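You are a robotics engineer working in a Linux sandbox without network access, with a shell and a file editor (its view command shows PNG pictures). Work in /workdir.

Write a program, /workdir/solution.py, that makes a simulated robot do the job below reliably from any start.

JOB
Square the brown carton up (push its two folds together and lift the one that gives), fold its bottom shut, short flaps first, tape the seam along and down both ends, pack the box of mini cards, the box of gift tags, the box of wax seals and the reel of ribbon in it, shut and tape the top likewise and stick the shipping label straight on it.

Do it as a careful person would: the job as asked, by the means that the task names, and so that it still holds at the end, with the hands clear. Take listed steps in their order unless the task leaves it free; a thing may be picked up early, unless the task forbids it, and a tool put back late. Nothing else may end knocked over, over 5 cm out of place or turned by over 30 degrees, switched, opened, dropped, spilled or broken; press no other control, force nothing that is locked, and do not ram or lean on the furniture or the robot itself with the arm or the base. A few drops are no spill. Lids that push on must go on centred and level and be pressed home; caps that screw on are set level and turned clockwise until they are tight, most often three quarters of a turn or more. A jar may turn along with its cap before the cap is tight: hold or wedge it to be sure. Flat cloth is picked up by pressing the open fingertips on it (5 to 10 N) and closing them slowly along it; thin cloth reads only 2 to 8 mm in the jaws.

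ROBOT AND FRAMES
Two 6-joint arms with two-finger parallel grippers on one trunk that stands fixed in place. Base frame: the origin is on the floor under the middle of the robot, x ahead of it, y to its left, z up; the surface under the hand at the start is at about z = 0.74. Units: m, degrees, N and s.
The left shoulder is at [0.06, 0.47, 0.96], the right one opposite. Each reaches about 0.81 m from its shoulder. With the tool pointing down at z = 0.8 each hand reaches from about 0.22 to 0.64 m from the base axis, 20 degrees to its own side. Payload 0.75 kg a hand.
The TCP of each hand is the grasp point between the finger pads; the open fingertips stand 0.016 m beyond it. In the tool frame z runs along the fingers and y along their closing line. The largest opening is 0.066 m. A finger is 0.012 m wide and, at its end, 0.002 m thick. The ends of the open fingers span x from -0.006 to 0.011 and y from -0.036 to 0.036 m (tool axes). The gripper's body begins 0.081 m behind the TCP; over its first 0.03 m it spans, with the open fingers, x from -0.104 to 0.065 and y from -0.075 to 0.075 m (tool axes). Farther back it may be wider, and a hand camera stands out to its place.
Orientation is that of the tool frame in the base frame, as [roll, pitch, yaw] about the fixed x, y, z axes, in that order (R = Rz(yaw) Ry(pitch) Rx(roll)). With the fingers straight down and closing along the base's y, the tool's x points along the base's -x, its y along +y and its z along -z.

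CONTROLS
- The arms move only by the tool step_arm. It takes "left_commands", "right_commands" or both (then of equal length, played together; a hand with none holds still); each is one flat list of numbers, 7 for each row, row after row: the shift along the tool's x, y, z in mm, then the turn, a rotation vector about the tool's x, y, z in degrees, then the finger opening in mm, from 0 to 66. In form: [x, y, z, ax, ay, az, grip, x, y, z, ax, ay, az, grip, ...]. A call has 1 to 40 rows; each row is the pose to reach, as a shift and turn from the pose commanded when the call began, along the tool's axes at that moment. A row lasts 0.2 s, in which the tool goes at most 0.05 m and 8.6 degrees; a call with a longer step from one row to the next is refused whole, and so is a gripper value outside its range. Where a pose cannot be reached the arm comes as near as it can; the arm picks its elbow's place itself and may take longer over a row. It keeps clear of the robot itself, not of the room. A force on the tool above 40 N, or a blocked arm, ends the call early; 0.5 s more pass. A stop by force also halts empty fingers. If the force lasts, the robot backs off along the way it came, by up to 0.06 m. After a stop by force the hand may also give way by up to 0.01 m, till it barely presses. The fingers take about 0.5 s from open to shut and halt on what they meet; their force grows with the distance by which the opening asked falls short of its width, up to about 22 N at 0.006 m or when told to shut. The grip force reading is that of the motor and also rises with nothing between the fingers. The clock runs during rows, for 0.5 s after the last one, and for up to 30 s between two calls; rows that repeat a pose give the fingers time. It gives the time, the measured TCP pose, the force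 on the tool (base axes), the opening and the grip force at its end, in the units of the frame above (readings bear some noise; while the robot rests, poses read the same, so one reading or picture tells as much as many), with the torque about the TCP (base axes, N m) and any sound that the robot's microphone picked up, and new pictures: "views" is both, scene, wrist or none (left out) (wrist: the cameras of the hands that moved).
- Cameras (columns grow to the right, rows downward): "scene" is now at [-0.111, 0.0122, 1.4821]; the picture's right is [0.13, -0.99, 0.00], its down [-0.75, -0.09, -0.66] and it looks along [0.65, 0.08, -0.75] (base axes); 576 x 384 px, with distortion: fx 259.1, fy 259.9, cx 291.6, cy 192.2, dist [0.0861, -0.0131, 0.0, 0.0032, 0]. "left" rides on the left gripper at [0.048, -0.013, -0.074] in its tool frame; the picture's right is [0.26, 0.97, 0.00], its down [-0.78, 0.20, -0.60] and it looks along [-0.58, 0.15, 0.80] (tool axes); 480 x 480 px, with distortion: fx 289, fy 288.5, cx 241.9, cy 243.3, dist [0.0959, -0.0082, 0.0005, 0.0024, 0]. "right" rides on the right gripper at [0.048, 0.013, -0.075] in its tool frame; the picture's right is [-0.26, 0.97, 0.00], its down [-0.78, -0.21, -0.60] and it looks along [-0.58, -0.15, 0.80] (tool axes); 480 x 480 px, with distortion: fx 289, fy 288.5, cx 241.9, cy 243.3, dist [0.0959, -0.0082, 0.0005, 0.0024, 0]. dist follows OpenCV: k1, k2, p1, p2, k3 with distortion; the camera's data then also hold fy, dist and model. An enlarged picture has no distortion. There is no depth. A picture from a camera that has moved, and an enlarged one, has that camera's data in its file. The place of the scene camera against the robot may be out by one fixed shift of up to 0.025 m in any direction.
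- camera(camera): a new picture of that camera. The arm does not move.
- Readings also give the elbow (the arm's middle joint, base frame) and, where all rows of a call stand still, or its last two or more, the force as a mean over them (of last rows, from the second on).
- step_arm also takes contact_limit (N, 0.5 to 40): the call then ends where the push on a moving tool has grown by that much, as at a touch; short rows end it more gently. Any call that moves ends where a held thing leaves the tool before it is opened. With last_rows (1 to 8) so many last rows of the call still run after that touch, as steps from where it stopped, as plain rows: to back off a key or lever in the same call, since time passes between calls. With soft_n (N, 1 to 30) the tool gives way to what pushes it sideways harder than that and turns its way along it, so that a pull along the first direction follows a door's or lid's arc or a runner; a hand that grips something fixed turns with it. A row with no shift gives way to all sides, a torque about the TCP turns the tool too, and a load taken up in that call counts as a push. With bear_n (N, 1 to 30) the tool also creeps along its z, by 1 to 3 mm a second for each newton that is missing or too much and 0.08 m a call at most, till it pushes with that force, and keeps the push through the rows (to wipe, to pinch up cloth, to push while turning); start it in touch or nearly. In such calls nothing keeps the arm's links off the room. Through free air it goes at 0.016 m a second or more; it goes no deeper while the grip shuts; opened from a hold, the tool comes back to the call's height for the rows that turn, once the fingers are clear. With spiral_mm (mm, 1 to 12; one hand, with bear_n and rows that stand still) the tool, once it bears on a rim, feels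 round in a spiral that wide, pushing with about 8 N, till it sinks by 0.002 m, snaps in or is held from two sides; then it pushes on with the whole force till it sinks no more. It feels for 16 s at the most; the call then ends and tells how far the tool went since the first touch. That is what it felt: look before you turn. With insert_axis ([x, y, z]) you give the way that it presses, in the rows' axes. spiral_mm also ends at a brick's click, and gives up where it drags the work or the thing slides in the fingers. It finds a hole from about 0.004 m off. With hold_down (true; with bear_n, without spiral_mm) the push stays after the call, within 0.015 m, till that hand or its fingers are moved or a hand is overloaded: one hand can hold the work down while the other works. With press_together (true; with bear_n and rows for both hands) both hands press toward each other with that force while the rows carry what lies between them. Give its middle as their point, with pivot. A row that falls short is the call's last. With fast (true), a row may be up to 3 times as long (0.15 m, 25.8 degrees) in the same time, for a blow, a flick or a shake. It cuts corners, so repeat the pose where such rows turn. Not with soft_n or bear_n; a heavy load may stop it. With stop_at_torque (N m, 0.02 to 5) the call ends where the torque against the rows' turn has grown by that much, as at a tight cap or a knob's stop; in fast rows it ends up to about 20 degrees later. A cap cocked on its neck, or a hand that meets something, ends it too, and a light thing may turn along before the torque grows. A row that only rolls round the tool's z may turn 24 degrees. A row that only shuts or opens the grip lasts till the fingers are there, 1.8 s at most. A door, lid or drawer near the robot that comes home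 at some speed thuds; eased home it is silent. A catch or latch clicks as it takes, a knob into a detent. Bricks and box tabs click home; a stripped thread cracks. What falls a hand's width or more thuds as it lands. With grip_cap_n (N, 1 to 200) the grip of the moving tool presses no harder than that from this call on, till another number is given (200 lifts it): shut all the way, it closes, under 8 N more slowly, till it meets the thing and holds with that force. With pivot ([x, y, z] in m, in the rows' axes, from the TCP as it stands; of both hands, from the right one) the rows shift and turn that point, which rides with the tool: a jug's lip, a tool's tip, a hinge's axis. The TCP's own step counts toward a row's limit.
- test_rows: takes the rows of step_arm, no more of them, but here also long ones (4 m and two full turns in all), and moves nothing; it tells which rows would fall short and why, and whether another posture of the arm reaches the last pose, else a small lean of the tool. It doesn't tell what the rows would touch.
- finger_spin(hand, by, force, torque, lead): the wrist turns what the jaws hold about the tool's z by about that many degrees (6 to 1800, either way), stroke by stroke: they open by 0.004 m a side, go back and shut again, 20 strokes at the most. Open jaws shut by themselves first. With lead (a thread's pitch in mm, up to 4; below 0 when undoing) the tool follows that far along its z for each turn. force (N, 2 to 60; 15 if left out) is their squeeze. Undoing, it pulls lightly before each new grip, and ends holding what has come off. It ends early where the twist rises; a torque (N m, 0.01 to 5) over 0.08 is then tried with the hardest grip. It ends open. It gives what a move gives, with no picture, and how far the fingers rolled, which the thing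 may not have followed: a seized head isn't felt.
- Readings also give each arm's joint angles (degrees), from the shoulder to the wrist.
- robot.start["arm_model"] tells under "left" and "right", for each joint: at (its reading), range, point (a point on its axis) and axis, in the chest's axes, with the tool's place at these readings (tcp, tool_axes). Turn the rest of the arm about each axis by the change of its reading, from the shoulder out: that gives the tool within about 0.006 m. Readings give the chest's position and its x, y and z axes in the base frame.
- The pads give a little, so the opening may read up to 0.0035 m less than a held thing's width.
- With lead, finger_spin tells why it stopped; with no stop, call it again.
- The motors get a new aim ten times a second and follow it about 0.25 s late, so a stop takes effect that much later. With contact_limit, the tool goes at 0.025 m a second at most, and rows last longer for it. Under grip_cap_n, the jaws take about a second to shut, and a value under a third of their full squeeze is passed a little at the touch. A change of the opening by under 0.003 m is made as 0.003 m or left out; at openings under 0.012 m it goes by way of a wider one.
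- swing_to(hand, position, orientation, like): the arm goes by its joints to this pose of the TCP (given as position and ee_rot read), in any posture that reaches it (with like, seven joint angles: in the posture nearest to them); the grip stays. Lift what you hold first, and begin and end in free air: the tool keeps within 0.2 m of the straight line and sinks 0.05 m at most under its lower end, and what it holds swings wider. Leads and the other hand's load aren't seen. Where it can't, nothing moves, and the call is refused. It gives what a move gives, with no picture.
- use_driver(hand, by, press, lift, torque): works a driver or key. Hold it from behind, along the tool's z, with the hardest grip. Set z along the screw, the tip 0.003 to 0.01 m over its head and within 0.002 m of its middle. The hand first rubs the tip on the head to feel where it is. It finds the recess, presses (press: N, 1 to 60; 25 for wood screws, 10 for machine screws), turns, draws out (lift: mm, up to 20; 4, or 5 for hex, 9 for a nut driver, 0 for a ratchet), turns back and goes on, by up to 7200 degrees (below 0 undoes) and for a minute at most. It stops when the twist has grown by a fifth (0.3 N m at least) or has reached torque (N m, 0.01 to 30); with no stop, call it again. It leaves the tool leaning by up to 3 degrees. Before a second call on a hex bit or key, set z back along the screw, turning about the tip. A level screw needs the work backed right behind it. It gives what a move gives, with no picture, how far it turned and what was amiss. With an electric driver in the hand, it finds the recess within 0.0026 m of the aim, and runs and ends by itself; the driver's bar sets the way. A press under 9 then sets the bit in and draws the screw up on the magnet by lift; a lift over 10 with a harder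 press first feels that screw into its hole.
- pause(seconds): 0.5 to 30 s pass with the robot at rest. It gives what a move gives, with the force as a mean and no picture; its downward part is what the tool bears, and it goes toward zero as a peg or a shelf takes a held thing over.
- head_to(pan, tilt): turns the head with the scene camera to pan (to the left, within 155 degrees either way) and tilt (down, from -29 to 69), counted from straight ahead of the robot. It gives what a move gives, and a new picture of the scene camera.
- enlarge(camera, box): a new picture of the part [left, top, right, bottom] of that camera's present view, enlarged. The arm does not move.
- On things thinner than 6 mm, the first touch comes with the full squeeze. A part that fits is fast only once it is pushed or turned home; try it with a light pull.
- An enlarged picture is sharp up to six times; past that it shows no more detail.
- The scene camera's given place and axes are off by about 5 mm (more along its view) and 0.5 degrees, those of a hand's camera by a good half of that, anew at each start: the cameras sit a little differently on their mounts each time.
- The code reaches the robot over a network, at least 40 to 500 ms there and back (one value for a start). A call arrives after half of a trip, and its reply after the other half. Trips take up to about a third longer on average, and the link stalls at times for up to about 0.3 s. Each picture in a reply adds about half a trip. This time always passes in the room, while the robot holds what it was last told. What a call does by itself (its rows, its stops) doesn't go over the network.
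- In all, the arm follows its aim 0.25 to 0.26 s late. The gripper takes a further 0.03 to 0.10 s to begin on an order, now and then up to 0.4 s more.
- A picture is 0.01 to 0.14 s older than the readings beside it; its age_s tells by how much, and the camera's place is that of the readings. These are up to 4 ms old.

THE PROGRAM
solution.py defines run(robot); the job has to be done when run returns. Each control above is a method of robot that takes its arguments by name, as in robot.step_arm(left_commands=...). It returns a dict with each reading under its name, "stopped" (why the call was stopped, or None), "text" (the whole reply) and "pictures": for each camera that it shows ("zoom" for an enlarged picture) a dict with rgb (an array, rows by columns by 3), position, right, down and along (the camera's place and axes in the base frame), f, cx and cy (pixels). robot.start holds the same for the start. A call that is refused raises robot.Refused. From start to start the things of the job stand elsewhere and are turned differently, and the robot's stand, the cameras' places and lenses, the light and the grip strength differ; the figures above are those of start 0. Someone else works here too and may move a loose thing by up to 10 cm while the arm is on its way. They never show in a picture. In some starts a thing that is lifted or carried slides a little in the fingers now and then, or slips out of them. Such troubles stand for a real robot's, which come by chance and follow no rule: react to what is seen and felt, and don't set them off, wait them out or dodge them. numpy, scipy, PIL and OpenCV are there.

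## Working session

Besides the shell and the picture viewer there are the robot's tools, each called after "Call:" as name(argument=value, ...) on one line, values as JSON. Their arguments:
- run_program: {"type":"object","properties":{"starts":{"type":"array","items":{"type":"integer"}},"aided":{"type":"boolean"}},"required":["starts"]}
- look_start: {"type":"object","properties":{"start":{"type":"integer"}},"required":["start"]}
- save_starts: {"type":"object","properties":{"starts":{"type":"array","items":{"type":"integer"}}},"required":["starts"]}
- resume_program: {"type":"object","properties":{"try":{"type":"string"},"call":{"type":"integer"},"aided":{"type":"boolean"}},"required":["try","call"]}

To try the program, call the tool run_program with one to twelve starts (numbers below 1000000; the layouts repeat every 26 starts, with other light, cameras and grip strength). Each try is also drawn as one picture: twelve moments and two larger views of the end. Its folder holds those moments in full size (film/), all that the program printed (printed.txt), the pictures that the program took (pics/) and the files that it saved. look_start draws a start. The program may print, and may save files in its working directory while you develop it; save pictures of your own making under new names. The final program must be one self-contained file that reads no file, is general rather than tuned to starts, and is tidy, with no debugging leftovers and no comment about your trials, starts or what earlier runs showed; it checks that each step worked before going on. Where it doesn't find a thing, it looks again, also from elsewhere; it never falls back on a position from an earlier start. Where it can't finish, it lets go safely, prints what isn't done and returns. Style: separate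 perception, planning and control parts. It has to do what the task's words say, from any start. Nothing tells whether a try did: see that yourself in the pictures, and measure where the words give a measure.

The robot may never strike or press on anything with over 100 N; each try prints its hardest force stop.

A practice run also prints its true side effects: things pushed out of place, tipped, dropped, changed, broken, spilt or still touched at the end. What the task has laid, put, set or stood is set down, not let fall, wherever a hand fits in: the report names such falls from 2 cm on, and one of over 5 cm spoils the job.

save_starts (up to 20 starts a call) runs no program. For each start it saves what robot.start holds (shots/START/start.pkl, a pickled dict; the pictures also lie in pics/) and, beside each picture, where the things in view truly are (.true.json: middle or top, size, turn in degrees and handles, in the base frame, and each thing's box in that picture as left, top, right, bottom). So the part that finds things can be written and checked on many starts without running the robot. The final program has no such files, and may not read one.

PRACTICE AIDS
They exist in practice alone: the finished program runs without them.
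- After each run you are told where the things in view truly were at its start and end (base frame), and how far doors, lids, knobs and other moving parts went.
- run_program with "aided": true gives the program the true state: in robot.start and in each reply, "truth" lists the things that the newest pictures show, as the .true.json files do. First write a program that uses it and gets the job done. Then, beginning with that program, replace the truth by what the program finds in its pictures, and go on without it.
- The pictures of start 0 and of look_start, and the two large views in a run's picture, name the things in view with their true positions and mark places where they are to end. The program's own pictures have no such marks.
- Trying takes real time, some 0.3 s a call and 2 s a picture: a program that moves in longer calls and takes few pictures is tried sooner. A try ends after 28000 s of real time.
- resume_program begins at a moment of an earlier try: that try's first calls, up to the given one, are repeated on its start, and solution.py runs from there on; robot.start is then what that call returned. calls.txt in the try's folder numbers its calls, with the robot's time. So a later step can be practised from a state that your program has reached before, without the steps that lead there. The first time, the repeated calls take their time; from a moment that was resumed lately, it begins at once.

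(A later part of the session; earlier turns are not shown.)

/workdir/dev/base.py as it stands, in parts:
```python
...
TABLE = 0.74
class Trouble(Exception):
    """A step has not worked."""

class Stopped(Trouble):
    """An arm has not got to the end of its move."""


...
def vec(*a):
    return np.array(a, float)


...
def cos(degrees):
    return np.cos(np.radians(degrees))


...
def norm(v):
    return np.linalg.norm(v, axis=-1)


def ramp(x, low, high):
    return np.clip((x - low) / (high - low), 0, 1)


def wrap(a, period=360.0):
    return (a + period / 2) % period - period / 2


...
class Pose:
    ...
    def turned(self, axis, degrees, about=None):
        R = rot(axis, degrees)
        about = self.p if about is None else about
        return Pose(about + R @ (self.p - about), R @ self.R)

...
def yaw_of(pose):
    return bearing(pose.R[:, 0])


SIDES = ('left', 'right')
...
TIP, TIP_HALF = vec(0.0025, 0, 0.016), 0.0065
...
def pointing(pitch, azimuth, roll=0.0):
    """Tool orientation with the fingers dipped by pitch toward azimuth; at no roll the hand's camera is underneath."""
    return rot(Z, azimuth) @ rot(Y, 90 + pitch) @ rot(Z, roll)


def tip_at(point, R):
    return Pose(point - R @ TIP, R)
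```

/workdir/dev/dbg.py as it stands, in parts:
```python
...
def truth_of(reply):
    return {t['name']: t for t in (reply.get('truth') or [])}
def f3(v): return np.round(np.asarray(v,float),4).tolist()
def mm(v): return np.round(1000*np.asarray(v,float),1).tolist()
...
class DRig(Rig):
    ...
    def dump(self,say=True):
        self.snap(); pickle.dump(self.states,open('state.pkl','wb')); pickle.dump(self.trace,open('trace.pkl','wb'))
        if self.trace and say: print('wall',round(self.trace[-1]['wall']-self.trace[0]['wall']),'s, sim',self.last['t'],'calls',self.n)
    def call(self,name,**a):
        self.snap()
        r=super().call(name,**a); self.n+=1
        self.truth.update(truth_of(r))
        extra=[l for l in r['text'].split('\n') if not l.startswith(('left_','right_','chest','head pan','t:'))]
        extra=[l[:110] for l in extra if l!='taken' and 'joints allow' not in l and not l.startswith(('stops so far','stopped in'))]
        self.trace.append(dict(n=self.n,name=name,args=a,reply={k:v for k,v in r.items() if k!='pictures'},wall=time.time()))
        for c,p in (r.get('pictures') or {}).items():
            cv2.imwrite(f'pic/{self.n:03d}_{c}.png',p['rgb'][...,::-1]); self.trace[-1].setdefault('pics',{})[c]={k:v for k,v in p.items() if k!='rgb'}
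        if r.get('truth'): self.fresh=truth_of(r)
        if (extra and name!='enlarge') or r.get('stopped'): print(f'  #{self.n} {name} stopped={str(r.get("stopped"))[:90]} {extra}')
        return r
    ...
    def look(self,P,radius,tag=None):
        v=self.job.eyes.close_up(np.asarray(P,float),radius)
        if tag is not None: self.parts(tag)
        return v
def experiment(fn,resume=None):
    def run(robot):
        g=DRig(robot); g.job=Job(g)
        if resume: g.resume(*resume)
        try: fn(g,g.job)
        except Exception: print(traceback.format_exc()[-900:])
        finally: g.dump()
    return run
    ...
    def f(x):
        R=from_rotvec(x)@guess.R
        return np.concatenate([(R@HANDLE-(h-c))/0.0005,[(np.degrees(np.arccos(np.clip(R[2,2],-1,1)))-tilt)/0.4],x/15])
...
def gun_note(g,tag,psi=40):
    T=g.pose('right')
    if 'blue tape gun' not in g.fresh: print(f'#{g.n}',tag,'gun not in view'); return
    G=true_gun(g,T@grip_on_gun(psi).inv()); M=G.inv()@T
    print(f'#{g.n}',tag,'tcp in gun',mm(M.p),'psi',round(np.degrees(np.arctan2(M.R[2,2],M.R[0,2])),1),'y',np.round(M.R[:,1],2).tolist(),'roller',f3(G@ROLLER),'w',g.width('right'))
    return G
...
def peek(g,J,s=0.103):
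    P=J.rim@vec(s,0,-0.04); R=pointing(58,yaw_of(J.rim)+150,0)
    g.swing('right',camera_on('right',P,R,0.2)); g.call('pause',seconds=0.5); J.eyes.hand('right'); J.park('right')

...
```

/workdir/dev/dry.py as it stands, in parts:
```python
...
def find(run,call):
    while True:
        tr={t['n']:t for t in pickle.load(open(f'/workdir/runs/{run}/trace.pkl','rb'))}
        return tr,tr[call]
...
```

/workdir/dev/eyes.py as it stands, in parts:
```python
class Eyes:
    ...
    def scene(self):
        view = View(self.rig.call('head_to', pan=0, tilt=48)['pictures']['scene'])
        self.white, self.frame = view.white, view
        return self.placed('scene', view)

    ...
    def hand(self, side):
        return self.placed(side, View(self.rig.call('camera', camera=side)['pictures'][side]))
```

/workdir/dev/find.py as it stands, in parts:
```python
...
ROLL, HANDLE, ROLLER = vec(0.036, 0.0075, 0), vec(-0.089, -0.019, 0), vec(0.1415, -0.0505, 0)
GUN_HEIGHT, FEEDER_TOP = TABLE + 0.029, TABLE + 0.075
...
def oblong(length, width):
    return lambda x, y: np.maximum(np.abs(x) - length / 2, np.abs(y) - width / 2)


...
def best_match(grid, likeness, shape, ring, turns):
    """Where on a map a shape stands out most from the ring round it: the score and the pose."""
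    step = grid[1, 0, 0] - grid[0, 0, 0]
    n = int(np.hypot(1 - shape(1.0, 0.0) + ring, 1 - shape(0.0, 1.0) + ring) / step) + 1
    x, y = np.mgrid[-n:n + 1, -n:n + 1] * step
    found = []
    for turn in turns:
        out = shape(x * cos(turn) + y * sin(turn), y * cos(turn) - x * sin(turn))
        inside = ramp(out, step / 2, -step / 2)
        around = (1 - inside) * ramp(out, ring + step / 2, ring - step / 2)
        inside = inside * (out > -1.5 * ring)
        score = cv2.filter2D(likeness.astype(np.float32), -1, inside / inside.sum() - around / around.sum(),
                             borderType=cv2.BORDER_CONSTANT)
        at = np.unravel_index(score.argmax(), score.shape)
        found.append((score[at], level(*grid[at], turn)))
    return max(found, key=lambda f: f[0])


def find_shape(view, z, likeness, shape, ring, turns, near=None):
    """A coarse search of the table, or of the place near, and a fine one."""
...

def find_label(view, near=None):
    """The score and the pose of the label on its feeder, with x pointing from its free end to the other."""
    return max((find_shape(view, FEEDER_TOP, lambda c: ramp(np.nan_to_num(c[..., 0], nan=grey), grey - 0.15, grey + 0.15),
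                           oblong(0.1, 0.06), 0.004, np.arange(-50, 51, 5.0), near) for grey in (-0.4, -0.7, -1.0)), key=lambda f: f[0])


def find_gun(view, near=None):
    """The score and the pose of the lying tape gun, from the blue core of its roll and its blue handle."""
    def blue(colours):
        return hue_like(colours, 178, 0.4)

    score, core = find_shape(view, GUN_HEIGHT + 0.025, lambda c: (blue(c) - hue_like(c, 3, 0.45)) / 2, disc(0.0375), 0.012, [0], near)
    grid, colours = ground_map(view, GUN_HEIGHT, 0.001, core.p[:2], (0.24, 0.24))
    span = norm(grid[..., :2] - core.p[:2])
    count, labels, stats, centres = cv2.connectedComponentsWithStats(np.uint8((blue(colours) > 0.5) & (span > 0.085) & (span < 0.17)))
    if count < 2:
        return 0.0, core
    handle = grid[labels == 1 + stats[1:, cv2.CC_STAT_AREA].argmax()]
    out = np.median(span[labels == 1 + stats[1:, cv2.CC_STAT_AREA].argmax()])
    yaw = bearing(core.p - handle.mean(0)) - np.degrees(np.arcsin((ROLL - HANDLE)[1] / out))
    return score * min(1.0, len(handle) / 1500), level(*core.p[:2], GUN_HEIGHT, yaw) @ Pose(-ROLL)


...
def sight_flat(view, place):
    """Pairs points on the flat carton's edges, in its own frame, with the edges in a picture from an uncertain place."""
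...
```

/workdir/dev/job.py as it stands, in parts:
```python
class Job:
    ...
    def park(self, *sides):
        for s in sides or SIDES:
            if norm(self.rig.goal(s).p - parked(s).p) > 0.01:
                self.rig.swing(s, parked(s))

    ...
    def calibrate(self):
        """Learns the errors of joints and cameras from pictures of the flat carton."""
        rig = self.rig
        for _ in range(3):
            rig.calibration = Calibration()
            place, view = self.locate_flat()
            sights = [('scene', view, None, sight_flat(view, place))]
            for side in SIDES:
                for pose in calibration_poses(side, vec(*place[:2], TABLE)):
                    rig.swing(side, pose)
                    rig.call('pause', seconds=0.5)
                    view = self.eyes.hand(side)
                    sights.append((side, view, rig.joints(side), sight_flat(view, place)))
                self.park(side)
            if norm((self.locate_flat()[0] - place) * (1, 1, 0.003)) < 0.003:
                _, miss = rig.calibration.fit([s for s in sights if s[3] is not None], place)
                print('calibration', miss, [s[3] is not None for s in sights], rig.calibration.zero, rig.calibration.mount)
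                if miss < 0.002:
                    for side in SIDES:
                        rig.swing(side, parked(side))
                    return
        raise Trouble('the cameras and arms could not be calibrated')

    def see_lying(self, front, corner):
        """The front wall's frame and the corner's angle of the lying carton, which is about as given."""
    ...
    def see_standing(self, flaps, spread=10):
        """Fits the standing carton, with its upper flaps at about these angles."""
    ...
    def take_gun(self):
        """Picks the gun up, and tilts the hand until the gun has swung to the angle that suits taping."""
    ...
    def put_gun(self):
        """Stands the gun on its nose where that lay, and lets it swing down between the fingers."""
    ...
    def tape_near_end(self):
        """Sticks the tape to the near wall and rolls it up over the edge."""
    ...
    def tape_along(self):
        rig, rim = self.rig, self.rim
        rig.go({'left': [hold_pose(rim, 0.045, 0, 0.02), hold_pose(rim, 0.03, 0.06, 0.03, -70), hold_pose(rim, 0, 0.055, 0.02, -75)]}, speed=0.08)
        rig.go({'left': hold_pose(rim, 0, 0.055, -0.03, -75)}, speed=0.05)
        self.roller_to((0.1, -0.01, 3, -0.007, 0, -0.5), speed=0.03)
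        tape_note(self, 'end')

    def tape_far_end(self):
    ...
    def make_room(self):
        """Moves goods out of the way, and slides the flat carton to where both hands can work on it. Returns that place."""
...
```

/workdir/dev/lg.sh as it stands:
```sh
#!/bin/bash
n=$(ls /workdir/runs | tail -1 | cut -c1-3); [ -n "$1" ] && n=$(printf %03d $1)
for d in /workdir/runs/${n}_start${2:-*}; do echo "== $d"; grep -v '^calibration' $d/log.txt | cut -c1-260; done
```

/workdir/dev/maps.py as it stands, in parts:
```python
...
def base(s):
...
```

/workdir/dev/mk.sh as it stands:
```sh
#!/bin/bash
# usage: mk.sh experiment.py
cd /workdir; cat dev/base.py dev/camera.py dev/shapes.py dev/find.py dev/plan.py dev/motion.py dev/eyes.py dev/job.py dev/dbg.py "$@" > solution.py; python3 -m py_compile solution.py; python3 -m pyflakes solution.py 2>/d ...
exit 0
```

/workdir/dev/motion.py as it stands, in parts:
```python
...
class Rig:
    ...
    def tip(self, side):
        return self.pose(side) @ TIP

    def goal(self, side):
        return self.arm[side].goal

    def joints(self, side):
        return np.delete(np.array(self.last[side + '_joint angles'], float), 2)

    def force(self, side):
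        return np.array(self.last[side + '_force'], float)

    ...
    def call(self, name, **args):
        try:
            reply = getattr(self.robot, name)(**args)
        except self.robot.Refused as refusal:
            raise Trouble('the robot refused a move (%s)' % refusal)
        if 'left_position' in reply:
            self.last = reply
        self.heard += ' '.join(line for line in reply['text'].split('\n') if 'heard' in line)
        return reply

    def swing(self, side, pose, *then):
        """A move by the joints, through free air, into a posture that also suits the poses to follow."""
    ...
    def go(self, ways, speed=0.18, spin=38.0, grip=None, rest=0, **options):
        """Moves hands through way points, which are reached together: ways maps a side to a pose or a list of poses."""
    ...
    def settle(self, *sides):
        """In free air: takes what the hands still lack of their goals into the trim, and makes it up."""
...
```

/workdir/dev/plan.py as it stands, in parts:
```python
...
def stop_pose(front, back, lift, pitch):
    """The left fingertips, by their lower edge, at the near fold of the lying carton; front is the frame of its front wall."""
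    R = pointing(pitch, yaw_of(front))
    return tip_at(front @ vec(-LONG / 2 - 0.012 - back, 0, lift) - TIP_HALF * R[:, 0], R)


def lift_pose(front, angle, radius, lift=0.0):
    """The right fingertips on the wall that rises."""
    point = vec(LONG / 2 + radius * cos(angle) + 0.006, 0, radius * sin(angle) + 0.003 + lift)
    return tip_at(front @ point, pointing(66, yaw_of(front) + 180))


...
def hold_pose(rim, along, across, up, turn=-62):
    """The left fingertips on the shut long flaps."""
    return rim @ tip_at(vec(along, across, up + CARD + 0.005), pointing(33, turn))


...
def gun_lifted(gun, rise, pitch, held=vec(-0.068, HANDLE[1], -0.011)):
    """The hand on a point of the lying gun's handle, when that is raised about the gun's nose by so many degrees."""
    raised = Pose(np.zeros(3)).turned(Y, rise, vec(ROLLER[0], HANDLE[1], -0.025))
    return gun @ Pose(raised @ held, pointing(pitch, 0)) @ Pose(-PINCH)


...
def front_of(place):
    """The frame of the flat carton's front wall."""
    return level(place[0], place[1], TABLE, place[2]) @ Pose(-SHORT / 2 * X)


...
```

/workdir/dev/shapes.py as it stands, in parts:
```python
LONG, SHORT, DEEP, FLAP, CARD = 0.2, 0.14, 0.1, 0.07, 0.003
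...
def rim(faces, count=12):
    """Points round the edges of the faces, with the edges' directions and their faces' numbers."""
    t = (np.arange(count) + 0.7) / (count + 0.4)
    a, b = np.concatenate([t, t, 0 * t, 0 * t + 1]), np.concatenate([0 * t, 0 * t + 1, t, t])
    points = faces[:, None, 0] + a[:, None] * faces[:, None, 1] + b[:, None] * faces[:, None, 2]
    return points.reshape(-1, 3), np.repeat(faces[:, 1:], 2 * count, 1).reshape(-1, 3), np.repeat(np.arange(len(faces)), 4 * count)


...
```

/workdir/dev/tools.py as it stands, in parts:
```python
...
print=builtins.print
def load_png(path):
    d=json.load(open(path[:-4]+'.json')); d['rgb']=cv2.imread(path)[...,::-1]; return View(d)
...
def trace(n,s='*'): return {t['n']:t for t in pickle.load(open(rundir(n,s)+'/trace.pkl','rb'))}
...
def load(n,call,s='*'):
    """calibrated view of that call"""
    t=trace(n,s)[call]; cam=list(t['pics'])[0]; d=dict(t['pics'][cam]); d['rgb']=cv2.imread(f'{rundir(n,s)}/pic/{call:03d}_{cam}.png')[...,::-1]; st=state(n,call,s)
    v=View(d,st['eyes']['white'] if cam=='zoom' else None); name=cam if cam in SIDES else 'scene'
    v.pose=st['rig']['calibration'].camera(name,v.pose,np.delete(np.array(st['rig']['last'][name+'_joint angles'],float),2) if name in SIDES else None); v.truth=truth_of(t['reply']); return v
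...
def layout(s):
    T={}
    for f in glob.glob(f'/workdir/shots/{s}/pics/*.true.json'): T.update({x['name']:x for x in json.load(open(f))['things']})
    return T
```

View /workdir/out/m.png

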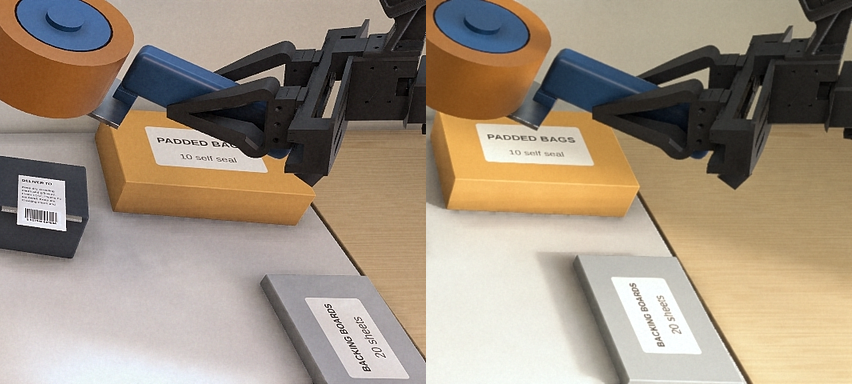

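```bash
cd /workdir
cat > exp/b1.py <<'E'
def main(g,J):
    gun_lifted.__defaults__=(vec(-0.076,HANDLE[1],-0.005),)
    J.take_gun(); gun_note(g,'held')
    J.tape_near_end()
    g.look(J.rim@vec(-0.1,0,-0.03),0.1)
    J.tape_along(); J.tape_far_end()
    g.go({'left': hold_pose(J.rim, 0, 0.07, 0.08, -75)}); J.park('left'); J.put_gun(); peek(g,J); J.see_standing((90,92,90,92),3)
run=experiment(main,('083_start9',168))
E
dev/mk.sh exp/b1.py
```

```text
(no output)
```

Call:
resume_program(try="083_start9", call=168, aided=true)

```text
start 9: the program ran to its end; ended at 363 s after 46 calls; force stops 1, the hardest at 40 N; side effects: order gun is still touched; picture: runs/084_start9/film.png
truly, at the start (base frame, m): brown carton middle [0.472, 0.007, 0.741], turned -80.0 degrees; box of mini cards middle [0.378, 0.234, 0.757], turned -88.0 degrees; brown carton inside top [0.428, 0.0, 0.813], turned -80.0 degrees; box of gift tags middle [0.469, 0.345, 0.754], turned -128.0 degrees; box of wax seals middle [0.37, 0.419, 0.755], turned 40.0 degrees; reel of ribbon middle [0.664, 0.202, 0.754], turned 37.0 degrees; shipping label middle [0.69, -0.204, 0.815], turned -83.0 degrees; brown carton left wall middle [0.466, 0.037, 0.747], turned to 2.0 degrees (shut 90.0, open 0.0); brown carton left bottom flap middle [0.386, 0.023, 0.747], turned to 0.0 degrees (shut 90.0, open 0.0); brown carton front bottom flap middle [0.388, -0.008, 0.741], turned to 0.0 degrees (shut 90.0, open 0.0); brown carton left top flap middle [0.547, 0.051, 0.747], turned to 0.0 degrees (shut 90.0, open 0.0); brown carton back bottom flap middle [0.412, -0.145, 0.75], turned to 0.0 degrees (shut 90.0, open 0.0); brown carton front top flap middle [0.556, 0.022,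 0.741], turned to 0.0 degrees (shut 90.0, open 0.0); brown carton back wall middle [0.496, -0.131, 0.75], turned to 178.0 degrees (shut 90.0, open 0.0); pack of tissue paper middle [0.585, 0.5, 0.748], turned 2.0 degrees; brown carton back top flap middle [0.58, -0.116, 0.75], turned to 0.0 degrees (shut 90.0, open 0.0)
truly, at the end (base frame, m): brown carton middle [0.432, 0.077, 0.761], turned -113.0 degrees; box of mini cards middle [0.378, 0.234, 0.757], turned -88.0 degrees; brown carton inside top [0.386, 0.082, 0.831], turned -113.0 degrees; box of gift tags middle [0.469, 0.345, 0.754], turned -128.0 degrees; box of wax seals middle [0.37, 0.419, 0.755], turned 40.0 degrees; reel of ribbon middle [0.664, 0.202, 0.754], turned 37.0 degrees; shipping label middle [0.69, -0.204, 0.815], turned -83.0 degrees; blue tape gun middle [0.588, -0.339, 0.991], turned 17.0 degrees; pack of backing boards middle [0.55, -0.545, 0.749], turned -2.0 degrees; label feeder middle [0.723, -0.2, 0.777], turned -83.0 degrees; brown carton back top flap middle [0.457, -0.082, 0.794], turned to 0.1 degrees (shut 90.0, open 0.0); brown carton left bottom flap middle [0.368, 0.137, 0.798], turned to 0.2 degrees (shut 90.0, open 0.0)
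truly, parts that move: brown carton left wall turns from 90 (shut) to 0 (open) degrees: 2 at the start, 2 to 67.9 on the way, 23.4 at the end; brown carton left bottom flap turns from 90 (shut) to 0 (open) degrees: 0 at the start, 0 to 0.2 on the way, 0.2 at the end; brown carton front bottom flap turns from 90 (shut) to 0 (open) degrees: 0 at the start, 0 to 1.2 on the way, 1.2 at the end; brown carton left top flap turns from 90 (shut) to 0 (open) degrees: 0 at the start, -0.9 to 1.5 on the way, -0.9 at the end; brown carton back bottom flap turns from 90 (shut) to 0 (open) degrees: 0 at the start, 0 to 0.1 on the way, 0.1 at the end; brown carton front top flap turns from 90 (shut) to 0 (open) degrees: 0 at the start, 0 to 1.2 on the way, 1.2 at the end; brown carton back wall turns from 90 (shut) to 0 (open) degrees: 178 at the start, 112.1 to 178 on the way, 156.6 at the end; brown carton back top flap turns from 90 (shut) to 0 (open) degrees: 0 at the start, 0 to 0.1 on the way, 0.1 at the end
```

```bash
cd /workdir && dev/lg.sh
```

```text
== /workdir/runs/084_start9
gun 0.93 [0.4861, -0.3595] 6.2
again 0.83 [-0.4, -0.0, 0.0]
grip 0.6571160347445569 [50.2949 -0.089  -0.0104]
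grip 0.5885947983247329 [50.3461 -0.0884 -0.0093]
#183 held tcp in gun [-89.4, -20.2, -17.1] psi 51.2 y [-0.03, 1.0, -0.06] roller [0.4652, -0.3332, 0.9034] w 0.0218
#189 in kin roller [-70.7, -1.3, -50.6] w 0.0218 F [-9.0, 17.0, 0.0] carton [405.3, 14.0] -113.0 bb=0.1 bt=0.1 fb=1.2 ft=1.2 TRUE roller [44.7, -75.6, -57.1] beta 0.9 side -1.0 turn 129.6 
#194 top kin roller [-55.2, -8.2, -8.5] w 0.0218 F [-8.0, 17.0, 3.0] carton [405.3, 14.0] -113.0 bb=0.1 bt=0.1 fb=1.2 ft=1.2 TRUE roller [55.6, -63.7, -19.1] beta -1.0 side -2.0 turn 137.0 
#199 end kin roller [94.2, -7.2, -8.5] w 0.0218 F [0.0, 12.0, -1.0] carton [405.3, 14.0] -113.0 bb=0.1 bt=0.1 fb=1.2 ft=1.2 TRUE roller [110.1, 77.4, -17.9] beta -1.0 side -2.0 turn 135.5 
#204 in kin roller [92.0, -5.5, -13.5] w 0.0218 F [16.0, 13.0, -9.0] carton [405.3, 14.0] -113.0 bb=0.1 bt=0.1 fb=1.2 ft=1.2 TRUE roller [102.7, 68.1, -27.9] beta 17.5 side 0.0 turn 137.6 
#206 down kin roller [90.6, -6.2, -28.0] w 0.0218 F [2.0, 1.0, 2.0] carton [405.3, 14.0] -113.0 bb=0.1 bt=0.1 fb=1.2 ft=1.2 TRUE roller [103.3, 67.4, -42.2] beta 17.5 side 0.0 turn 137.6 
#208 tilt kin roller [97.2, -1.2, -43.6] w 0.0218 F [9.0, 14.0, -2.0] carton [405.3, 14.0] -113.0 bb=0.1 bt=0.1 fb=1.2 ft=1.2 TRUE roller [105.3, 83.4, -56.8] beta 7.7 side -1.0 turn 136.7 
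grip 0.6171252861727533 [50.8599 -0.1046 -0.0092]
  #214 step_arm stopped=None ["right hand out of reach, approached as far as the arm can: row 12 (row 12: the arm can't take that pose from t"]
d(0.1 * Z), way[0].shifted(0.02 * Z)]}, spin=25)
    ~~~~~~^^^^^^^^^^^^^^^^^^^^^^^^^^^^^^^^^^^^^^^^^^^^^^^^^^^^^^^^^^^^^^^^^^^^^^^^^
  File "solution.py", line 1083, in go
    self.play({s: [(w[i].toward(w[i + 1], t), self.grip[s] if grip is None else grip) for i, t in stops]
    ~~~~~~~~~^^^^^^^^^^^^^^^^^^^^^^^^^^^^^^^^^^^^^^^^^^^^^^^^^^^^^^^^^^^^^^^^^^^^^^^^^^^^^^^^^^^^^^^^^^^
               for s, w in ways.items()}, **options)
               ^^^^^^^^^^^^^^^^^^^^^^^^^^^^^^^^^^^^^
  File "solution.py", line 1669, in play
    return super().play(tracks,**o)
           ~~~~~~~~~~~~^^^^^^^^^^^^
  File "solution.py", line 1070, in play
    self.check(reply, tracks)
    ~~~~~~~~~~^^^^^^^^^^^^^^^
  File "solution.py", line 1048, in check
    raise (Slipped if 'left the tool' in why else Stopped)('an arm was stopped: ' + why.split(';')[0])
<run_path>.Stopped: an arm was stopped: out of reach

wall 140 s, sim 363.4 calls 214
```

```bash
cd /workdir
for s in 3 2 9; do dev/lg.sh 83 $s | grep -A1 -E "pushed|lift|lying" | grep -v "^--" | cut -c1-190 | head -32; done
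```

```text
#152 pushed r tip=[0.4651, -0.251, 0.7434] err=[13.8, -26.3, -1.6] rerr=[-1.4, -1.0, -0.7] w=0.0496 gf=0.0 q=[20, 38, 97, 29, 46, -109]
0.10399999999999998 [-10.7 -26.    7.2]
#153 lift r tip=[0.4665, -0.2393, 0.8247] err=[18.9, -30.2, -0.9] rerr=[-1.8, -1.9, -0.5] w=0.0496 gf=0.5 q=[21, 29, 95, 24, 54, -100]
[  1.1 -24.7  -3.7]
#154 lying [0.3992, -0.03] [-77.2, 37.0] 0.23 TRUE 0.399 -0.012 -75.5 2.0
#156 lying [0.3999, -0.0162] [-77.5, 2.5] 0.75 TRUE 0.397 -0.018 -77.2 2.0
#166 pushed r tip=[0.4583, -0.2446, 0.7435] err=[12.8, -23.4, -3.0] rerr=[-1.0, -1.1, -1.0] w=0.0496 gf=0.4 q=[21, 38, 99, 30, 44, -108]
0.10399999999999998 [-12.  -23.9   7.1]
#167 lift r tip=[0.4593, -0.2328, 0.8235] err=[17.4, -27.7, -3.5] rerr=[-1.3, -1.7, -0.6] w=0.0496 gf=0.7 q=[22, 28, 97, 25, 53, -99]
[  0.4 -23.2  -3.8]
#168 lying [0.4042, -0.0258] [-76.8, 43.0] 0.33 TRUE 0.395 -0.005 -76.7 2.0
#170 lying [0.3955, -0.0084] [-78.0, 2.6] 0.75 TRUE 0.393 -0.01 -77.3 2.0
#182 pushed r tip=[0.4515, -0.2429, 0.7437] err=[11.5, -25.2, -0.3] rerr=[-0.9, -1.0, -0.8] w=0.05 gf=0.8 q=[21, 37, 101, 31, 43, -108]
0.10799999999999998 [-13.5 -26.9  12.9]
#183 lift r tip=[0.4516, -0.231, 0.8213] err=[14.9, -28.8, -4.4] rerr=[-1.6, -1.4, -0.3] w=0.0496 gf=0.3 q=[23, 28, 98, 25, 52, -99]
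[  1.2 -22.1  -4.5]
#184 lying [0.3935, -0.0224] [-77.6, 40.2] 0.34 TRUE 0.392 -0.002 -77.2 2.0
#186 lying [0.3936, -0.0063] [-79.0, 2.5] 0.75 TRUE 0.391 -0.008 -78.5 2.0
#195 pushed r tip=[0.4424, -0.2386, 0.743] err=[7.2, -18.3, -3.0] rerr=[-1.1, -0.2, -0.9] w=0.0496 gf=0.0 q=[22, 36, 102, 32, 42, -107]
0.11199999999999999 [-11.9 -19.3   8.4]
#196 lift r tip=[0.4419, -0.226, 0.8259] err=[9.8, -22.0, -2.7] rerr=[-1.5, -0.8, -0.7] w=0.0496 gf=0.5 q=[24, 26, 100, 25, 51, -96]
[ -1.4 -17.9  -5.6]
#197 lying [0.3956, -0.0153] [-79.0, 36.6] 0.27 TRUE 0.388 0.003 -78.5 2.0
#199 lying [0.3885, 0.0007] [-80.4, 2.4] 0.79 TRUE 0.386 -0.001 -80.2 2.0
#206 pushed r tip=[0.434, -0.2318, 0.7434] err=[9.0, -17.5, -1.6] rerr=[-0.8, -0.6, -0.7] w=0.0496 gf=0.1 q=[23, 35, 105, 33, 40, -106]
0.11199999999999999 [-10.2 -22.    6.9]
#207 lift r tip=[0.4285, -0.2032, 0.8271] err=[6.2, -5.0, -0.6] rerr=[-0.4, -0.5, -0.9] w=0.0496 gf=0.1 q=[27, 25, 102, 27, 49, -94]
[-1.  -6.2 -7.9]
#208 lying [0.3882, 0.0097] [-80.6, 37.2] 0.86 TRUE 0.384 0.008 -80.3 38.1
#212 lying [0.3833, 0.0002] [-81.0, 125.0] 0.82 TRUE 0.379 -0.002 -80.8 124.4
#214 lying [0.3787, 0.0046] [-81.4, 135.2] 0.8 TRUE 0.375 0.003 -80.8 134.6
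#217 lying [0.3771, 0.0113] [-81.9, 90.6] 0.84 TRUE 0.374 0.01 -80.8 90.4
#120 pushed r tip=[0.3593, -0.1798, 0.7442] err=[2.8, -11.5, -0.8] rerr=[-0.8, 0.5, -1.0] w=0.0496 gf=0.1 q=[36, 29, 118, 46, 24, -87]
0.124 [-16.5 -23.3  16.3]
#121 lift r tip=[0.365, -0.1665, 0.8245] err=[6.1, -14.7, -6.3] rerr=[-1.4, 0.3, -0.4] w=0.05 gf=0.1 q=[37, 18, 114, 28, 35, -66]
[ -2.4 -17.1  -6.4]
#122 lying [0.3947, 0.0657] [-98.3, 15.5] 0.54 TRUE 0.402 0.063 -99.2 2.0
#124 lying [0.3912, 0.0647] [-99.6, 1.8] 0.86 TRUE 0.399 0.059 -100.4 2.0
#131 pushed r tip=[0.3563, -0.1707, 0.7446] err=[3.4, -8.6, -1.9] rerr=[-0.2, -0.4, -0.4] w=0.05 gf=0.1 q=[37, 29, 119, 48, 22, -88]
0.124 [-11.4 -21.6  10.4]
#132 lift r tip=[0.3596, -0.1491, 0.8284] err=[3.8, -3.9, -3.8] rerr=[-0.3, -0.4, -0.4] w=0.0503 gf=0.1 q=[40, 18, 114, 28, 33, -62]
[-1.6 -5.  -9.7]
#133 lying [0.3976, 0.071] [-99.5, 32.2] 0.84 TRUE 0.402 0.065 -100.4 31.6
  #135 step_arm stopped=stopped in row 5 (right hand): the force on the tool passed its limit at 40 N (the reading []
#90 pushed r tip=[0.3658, -0.2504, 0.7428] err=[4.5, -11.0, -2.2] rerr=[-0.9, -0.4, -0.2] w=0.0494 gf=0.0 q=[25, 24, 128, 61, 19, -102]
0.12 [-10.7 -19.9  14.2]
#91 lift r tip=[0.3692, -0.2286, 0.8272] err=[4.1, -5.3, -2.6] rerr=[-0.8, -0.7, -0.4] w=0.0494 gf=0.0 q=[28, 12, 124, 37, 30, -72]
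[-1.6 -4.5 -8.5]
#92 lying [0.4227, -0.0136] [-103.4, 31.8] 0.8 TRUE 0.426 -0.01 -103.9 30.9
#96 lying [0.4202, -0.0207] [-103.7, 123.8] 0.87 TRUE 0.425 -0.017 -103.9 123.5
#98 lying [0.4208, -0.0181] [-104.0, 135.4] 0.89 TRUE 0.426 -0.015 -104.5 135.0
#101 lying [0.4215, -0.0129] [-104.2, 91.2] 0.8 TRUE 0.427 -0.009 -104.5 90.6
#110 pinch l tip=[0.3343, 0.0182, 0.8957] err=[-2.0, -2.4, 1.1] rerr=[0.2, -0.1, -0.4] w=0.0026 gf=20.9 q=[67, 26, 126, -158, 51, 85]
```

```bash
cd /workdir && python3 - <<'E'
exec(open('dev/tools.py').read())
T=trace(83,2)
for k in range(130,136):
    r=T[k]['reply']; t=truth_of(r)
    print(k,T[k]['name'],r.get('left_position'),r.get('left_force'),r.get('right_position'),r.get('right_force'),r.get('right_joint angles'),r.get('stopped'),{n[13:]:(v['centre'],v.get('now'),v.get('tilt')) for n,v in t.items() if n in('brown carton','brown carton left wall','brown carton right wall')})
a=cv2.imread('runs/083_start2/pic/133_zoom.png'); import glob
fs=sorted(glob.glob('runs/083_start2/film/*')); print(fs)
b=cv2.imread(fs[-1]); b=cv2.resize(b,(int(b.shape[1]*384/b.shape[0]),384)); c=cv2.imread(fs[-2]); c=cv2.resize(c,(int(c.shape[1]*384/c.shape[0]),384))
cv2.imwrite('out/m.png',np.hstack([a,c,b]))
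E
```

```text
130 step_arm [0.4206, 0.1722, 0.7605] [-4.4, 3.0, 16.4] [0.3501, -0.1918, 0.7604] [-2.3, -0.9, 4.6] [35.3, 26.8, 0.0, 122.6, 53.4, 21.7, -94.7] None {'': ([0.399, 0.059, 0.741], None, 0), 'left wall': ([0.404, 0.088, 0.747], 2.0, None)}
131 step_arm [0.4215, 0.1726, 0.7606] [-1.3, 3.1, 15.0] [0.3582, -0.1739, 0.7585] [-11.4, -21.6, 10.4] [37.3, 28.8, 0.0, 118.7, 48.3, 21.6, -87.5] None {'': ([0.402, 0.066, 0.742], None, 0), 'left wall': ([0.407, 0.095, 0.748], 2.0, None)}
132 step_arm [0.4215, 0.1726, 0.7606] [-3.2, 4.1, 16.1] [0.3624, -0.1538, 0.8426] [-1.6, -5.0, -9.7] [39.7, 18.3, 0.0, 113.5, 27.5, 33.1, -62.4] None {'': ([0.402, 0.065, 0.746], None, 2), 'left wall': ([0.409, 0.107, 0.784], 31.5, None)}
133 enlarge None None None None None None {'': ([0.402, 0.065, 0.746], None, 2), 'left wall': ([0.409, 0.107, 0.784], 31.6, None), 'right wall': ([0.374, -0.092, 0.789], 31.5, None)}
134 step_arm [0.4335, 0.1908, 0.7572] [-9.4, 4.3, 8.2] [0.3617, -0.1521, 0.8435] [-0.6, -2.3, -8.4] [39.8, 18.3, 0.0, 113.3, 27.5, 33.2, -62.1] None {'': ([0.406, 0.07, 0.752], None, 3), 'left wall': ([0.413, 0.11, 0.786], 27.9, None), 'right wall': ([0.377, -0.089, 0.793], 27.9, None)}
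135 step_arm [0.4367, 0.1969, 0.7571] [-4.5, 1.8, 1.6] [0.383, -0.1253, 0.8589] [5.8, 3.4, 3.0] [41.2, 20.8, 0.0, 105.5, 23.2, 36.0, -57.2] stopped in row 5 (right hand): the force on the tool passed its limit at 40 N (the readings are from after the stop); the commanded pose is now the measured one {'': ([0.41, 0.076, 0.745], None, 2), 'left wall': ([0.419, 0.128, 0.802], 48.3, None), 'right wall': ([0.386, -0.072, 0.793], 48.3, None)}
['runs/083_start2/film/00_0s.png', 'runs/083_start2/film/01_15s.png', 'runs/083_start2/film/02_39s.png', 'runs/083_start2/film/03_59s.png', 'runs/083_start2/film/04_80s.png', 'runs/083_start2/film/05_100s.png', 'runs/083_start2/film/06_120s.png', 'runs/083_start2/film/07_146s.png', 'runs/083_start2/film/08_169s.png', 'runs/083_start2/film/09_185s.png', 'runs/083_start2/film/10_216s.png', 'runs/083_start2/film/11_246s.png']
```

```bash
cd /workdir && python3 - <<'E'
s=open('dev/find.py').read()
s=s.replace("borderType=cv2.BORDER_CONSTANT)","borderType=cv2.BORDER_REPLICATE)")
old=s[s.index("def find_label"):s.index("def find_gun")]
new='''def find_label(view, near=None):
    """The score and the pose of the white label on its dark feeder, with x pointing from its free end to the other."""
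    return max((find_shape(view, FEEDER_TOP, lambda c: ramp(np.nan_to_num(c[..., 0], nan=grey), grey - 0.15, grey + 0.15),
                           oblong(0.1, 0.06), 0.016 if near is None else 0.004, np.arange(-50, 51, 5.0), near)
                for grey in (-0.4, -0.7, -1.0)), key=lambda f: f[0])


'''
s=s.replace(old,new); open('dev/find.py','w').write(s)
E
cat > /tmp/lab.py <<'E'
exec(open('/workdir/dev/tools.py').read())
import time
for s in range(26):
    v=load_png(glob.glob(f'/workdir/shots/{s}/pics/*scene.png')[0]); L=layout(s).get('shipping label')
    t=time.time(); sc,p=find_label(v)
    print(s,round(float(sc),2),f3(p.p[:2]),round(yaw_of(p)),L and (mm(p.p[:2]-L['centre'][:2]),round(wrap(yaw_of(p)-L['yaw']-90))),round(time.time()-t,1))
for s in (0,2,3,6,9):
    T=trace(83,s)
    for k in [k for k in T if T[k]['name']=='head_to'][1:5:3]:
        v=load(83,k,s); L=layout(s).get('shipping label'); sc,p=find_label(v)
        print('run',s,k,round(float(sc),2),f3(p.p[:2]),L and (mm(p.p[:2]-L['centre'][:2]),round(wrap(yaw_of(p)-L['yaw']-90))))
E
python3 /tmp/lab.py
```

```text
0 0.68 [0.7959, 0.2306] 5 ([165.9, 524.6], -3) 2.9
1 0.68 [0.6166, 0.1726] 14 ([-133.4, 500.6], 4) 2.9
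2 0.53 [0.8146, -0.3536] -19 ([85.6, -68.6], -45) 2.9
3 0.84 [0.7259, -0.3641] -13 ([40.9, -15.1], 0) 2.9
4 0.69 [0.8039, 0.3459] 0 ([198.9, 605.9], -3) 2.9
5 0.59 [0.7506, 0.4645] -54 ([114.6, 811.5], -76) 2.9
6 0.78 [0.4899, -0.2714] 10 ([-9.1, -6.4], -1) 2.9
7 0.68 [0.7346, -0.2821] 0 ([61.6, -76.1], -7) 2.9
8 0.51 [0.5959, -0.4087] -42 ([-52.1, -88.7], -42) 2.9
9 0.59 [0.7072, 0.3086] 11 ([17.2, 512.6], 4) 3.0
10 0.58 [0.7825, 0.5752] 29 ([109.5, 740.2], 23) 2.9
11 0.61 [0.6186, -0.2061] -8 ([-34.4, 104.9], -3) 2.9
12 0.78 [0.6492, -0.2681] -6 ([1.2, 1.9], -6) 2.9
13 0.66 [0.5986, -0.3741] -41 ([-87.4, -80.1], -41) 2.9
14 0.71 [0.7892, -0.3834] -4 ([69.2, -88.4], -14) 2.9
15 0.74 [0.5159, -0.0768] -11 ([-189.1, 85.2], -15) 2.9
16 0.57 [0.7245, 0.2413] -3 ([76.5, 511.3], -3) 2.9
17 0.57 [0.8106, -0.3961] -11 ([68.6, -111.1], -29) 2.9
18 0.64 [0.6519, -0.0914] 3 ([18.9, 147.6], -13) 2.9
19 0.6 [0.6279, 0.2046] 11 ([-122.1, 549.6], 33) 2.9
20 0.62 [0.8385, 0.4605] 19 ([126.5, 727.5], 6) 2.8
21 0.64 [0.5712, 0.1539] 9 ([-169.8, 447.9], 17) 2.8
22 0.57 [0.2485, 0.5466] 0 ([-360.5, 660.6], -2) 2.8
23 0.77 [0.6079, -0.2328] -6 ([9.9, -12.8], -6) 2.8
24 0.58 [0.698, -0.4195] -24 ([-63.0, -84.5], -24) 2.8
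25 0.63 [0.7546, -0.3468] -5 ([126.6, -109.8], -5) 2.8
run 0 55 0.82 [0.6446, -0.3061] ([14.6, -12.1], -2)
run 0 63 0.84 [0.6379, -0.2961] ([7.9, -2.1], -1)
run 2 55 0.78 [0.7299, -0.2921] ([0.9, -7.1], -2)
run 2 63 0.79 [0.7306, -0.2754] ([1.6, 9.6], -1)
run 3 55 0.79 [0.7245, -0.3654] ([39.5, -16.4], 0)
run 3 63 0.88 [0.6919, -0.3521] ([6.9, -3.1], 0)
run 6 55 0.86 [0.4919, -0.2694] ([-7.1, -4.4], -1)
run 6 63 0.85 [0.4986, -0.2708] ([-0.4, -5.8], -1)
run 9 55 0.82 [0.7032, -0.2121] ([13.2, -8.1], -2)
run 9 63 0.83 [0.6886, -0.2054] ([-1.4, -1.4], -2)
```

```bash
cd /workdir && python3 - <<'E'
s=open('dev/job.py').read()
old="""                    rig.swing(side, pose)
                    rig.call('pause', seconds=0.5)
                    view = self.eyes.hand(side)
                    sights.append((side, view, rig.joints(side), sight_flat(view, place)))
"""
new="""                    with contextlib.suppress(Refusal):
                        rig.swing(side, pose)
                        rig.call('pause', seconds=0.5)
                        view = self.eyes.hand(side)
                        sights.append((side, view, rig.joints(side), sight_flat(view, place)))
"""
assert old in s; s=s.replace(old,new); open('dev/job.py','w').write(s)
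s=open('dev/base.py').read()
s=s.replace('''class Stopped(Trouble):''','''class Refusal(Trouble):
    """The robot has turned a call down."""


class Stopped(Trouble):''')
open('dev/base.py','w').write(s)
s=open('dev/motion.py').read()
s=s.replace("raise Trouble('the robot refused","raise Refusal('the robot refused")
open('dev/motion.py','w').write(s)
s=open('dev/dbg.py').read()
s=s.replace("        r=super().call(name,**a); self.n+=1\n","        try: r=super().call(name,**a)\n        except Refusal as e: self.n+=1; print(f'  #{self.n} {name} REFUSED',str(e)[:150]); raise\n        self.n+=1\n")
open('dev/dbg.py','w').write(s)
E
cat runs/083_start1/calls.txt | tail -3; tail -3 runs/083_start1/log.txt | cut -c1-300
cat > exp/b2.py <<'E'
def rp(front,radius,up,pitch):
    R=pointing(pitch,yaw_of(front)+180)
    return tip_at(front@vec(LONG/2+radius+0.002,0,up+2*TIP_HALF*cos(pitch))+TIP_HALF*R[:,0],R)
def main(g,J):
    J.calibrate(); place=J.make_room(); g.dump(False); print('ready at',g.n)
    front=front_of(place)
    g.swing('left', stop_pose(front, 0.02, 0.12, 73), *(stop_pose(front, 0, 0, pitch) for pitch in (73, 60, 48, 36)))
    g.swing('right', lift_pose(front, 0, 0.16, 0.12), *(lift_pose(front, a, 0.12) for a in range(0, 151, 15)))
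    for lp,pp,up in ((73,66,-0.002),(73,55,-0.002),(66,55,-0.002),(60,55,-0.002),(79,55,-0.002),(70,48,-0.002),(70,60,-0.002),(70,55,-0.002)):
        g.go({'left': stop_pose(front, 0.004, 0.016, lp), 'right': rp(front,0.152,0.014,pp)}, grip=50)
        g.settle(*SIDES)
        g.go({'left': stop_pose(front, 0.004, -0.004, lp), 'right': rp(front,0.146,up,pp)}, speed=0.05)
        g.go({'left': stop_pose(front, -0.004, -0.004, lp), 'right': rp(front,0.134,up,pp)}, speed=0.04)
        fold=front@(-LONG/2*X); o=f'#{g.n} L{lp} R{pp}: z {mm(g.tip("left")[2]-TABLE-TIP_HALF*cos(lp))} {mm(g.tip("right")[2]-TABLE-TIP_HALF*cos(pp))} |'
        for r in (0.134,0.13,0.126,0.122,0.118,0.114,0.11):
            P=rp(front,r,0,pp); g.go({'right':Pose(P.turned(front.R[:,1],-7,fold).p,P.R)},speed=0.04)
            span=norm(g.tip('right')-g.tip('left'))
            o+=f' {1000*(0.14-r):.0f}:{1000*span:.0f}/{-(front.R.T@g.force("right"))[0]*-1:.0f}'
            if r==0.134: first=span
            if span<first-0.004: break
        print(o)
        J.see_lying(front,15)
        g.go({'right':[lift_pose(front,5,0.145),rp(front,0.16,0.02,pp)],'left':[g.goal('left'),stop_pose(front,0.008,0.016,lp)]},speed=0.06)
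        front=J.see_lying(front,3)[0]
run=experiment(main)
E
dev/mk.sh exp/b2.py
```

```text
17 32.3 s swing_to
18 33.9 s pause
19 34.4 s camera
<run_path>.Trouble: the robot refused a move (it found no way there; nothing moved)

wall 49 s, sim 33.9 calls 19
```

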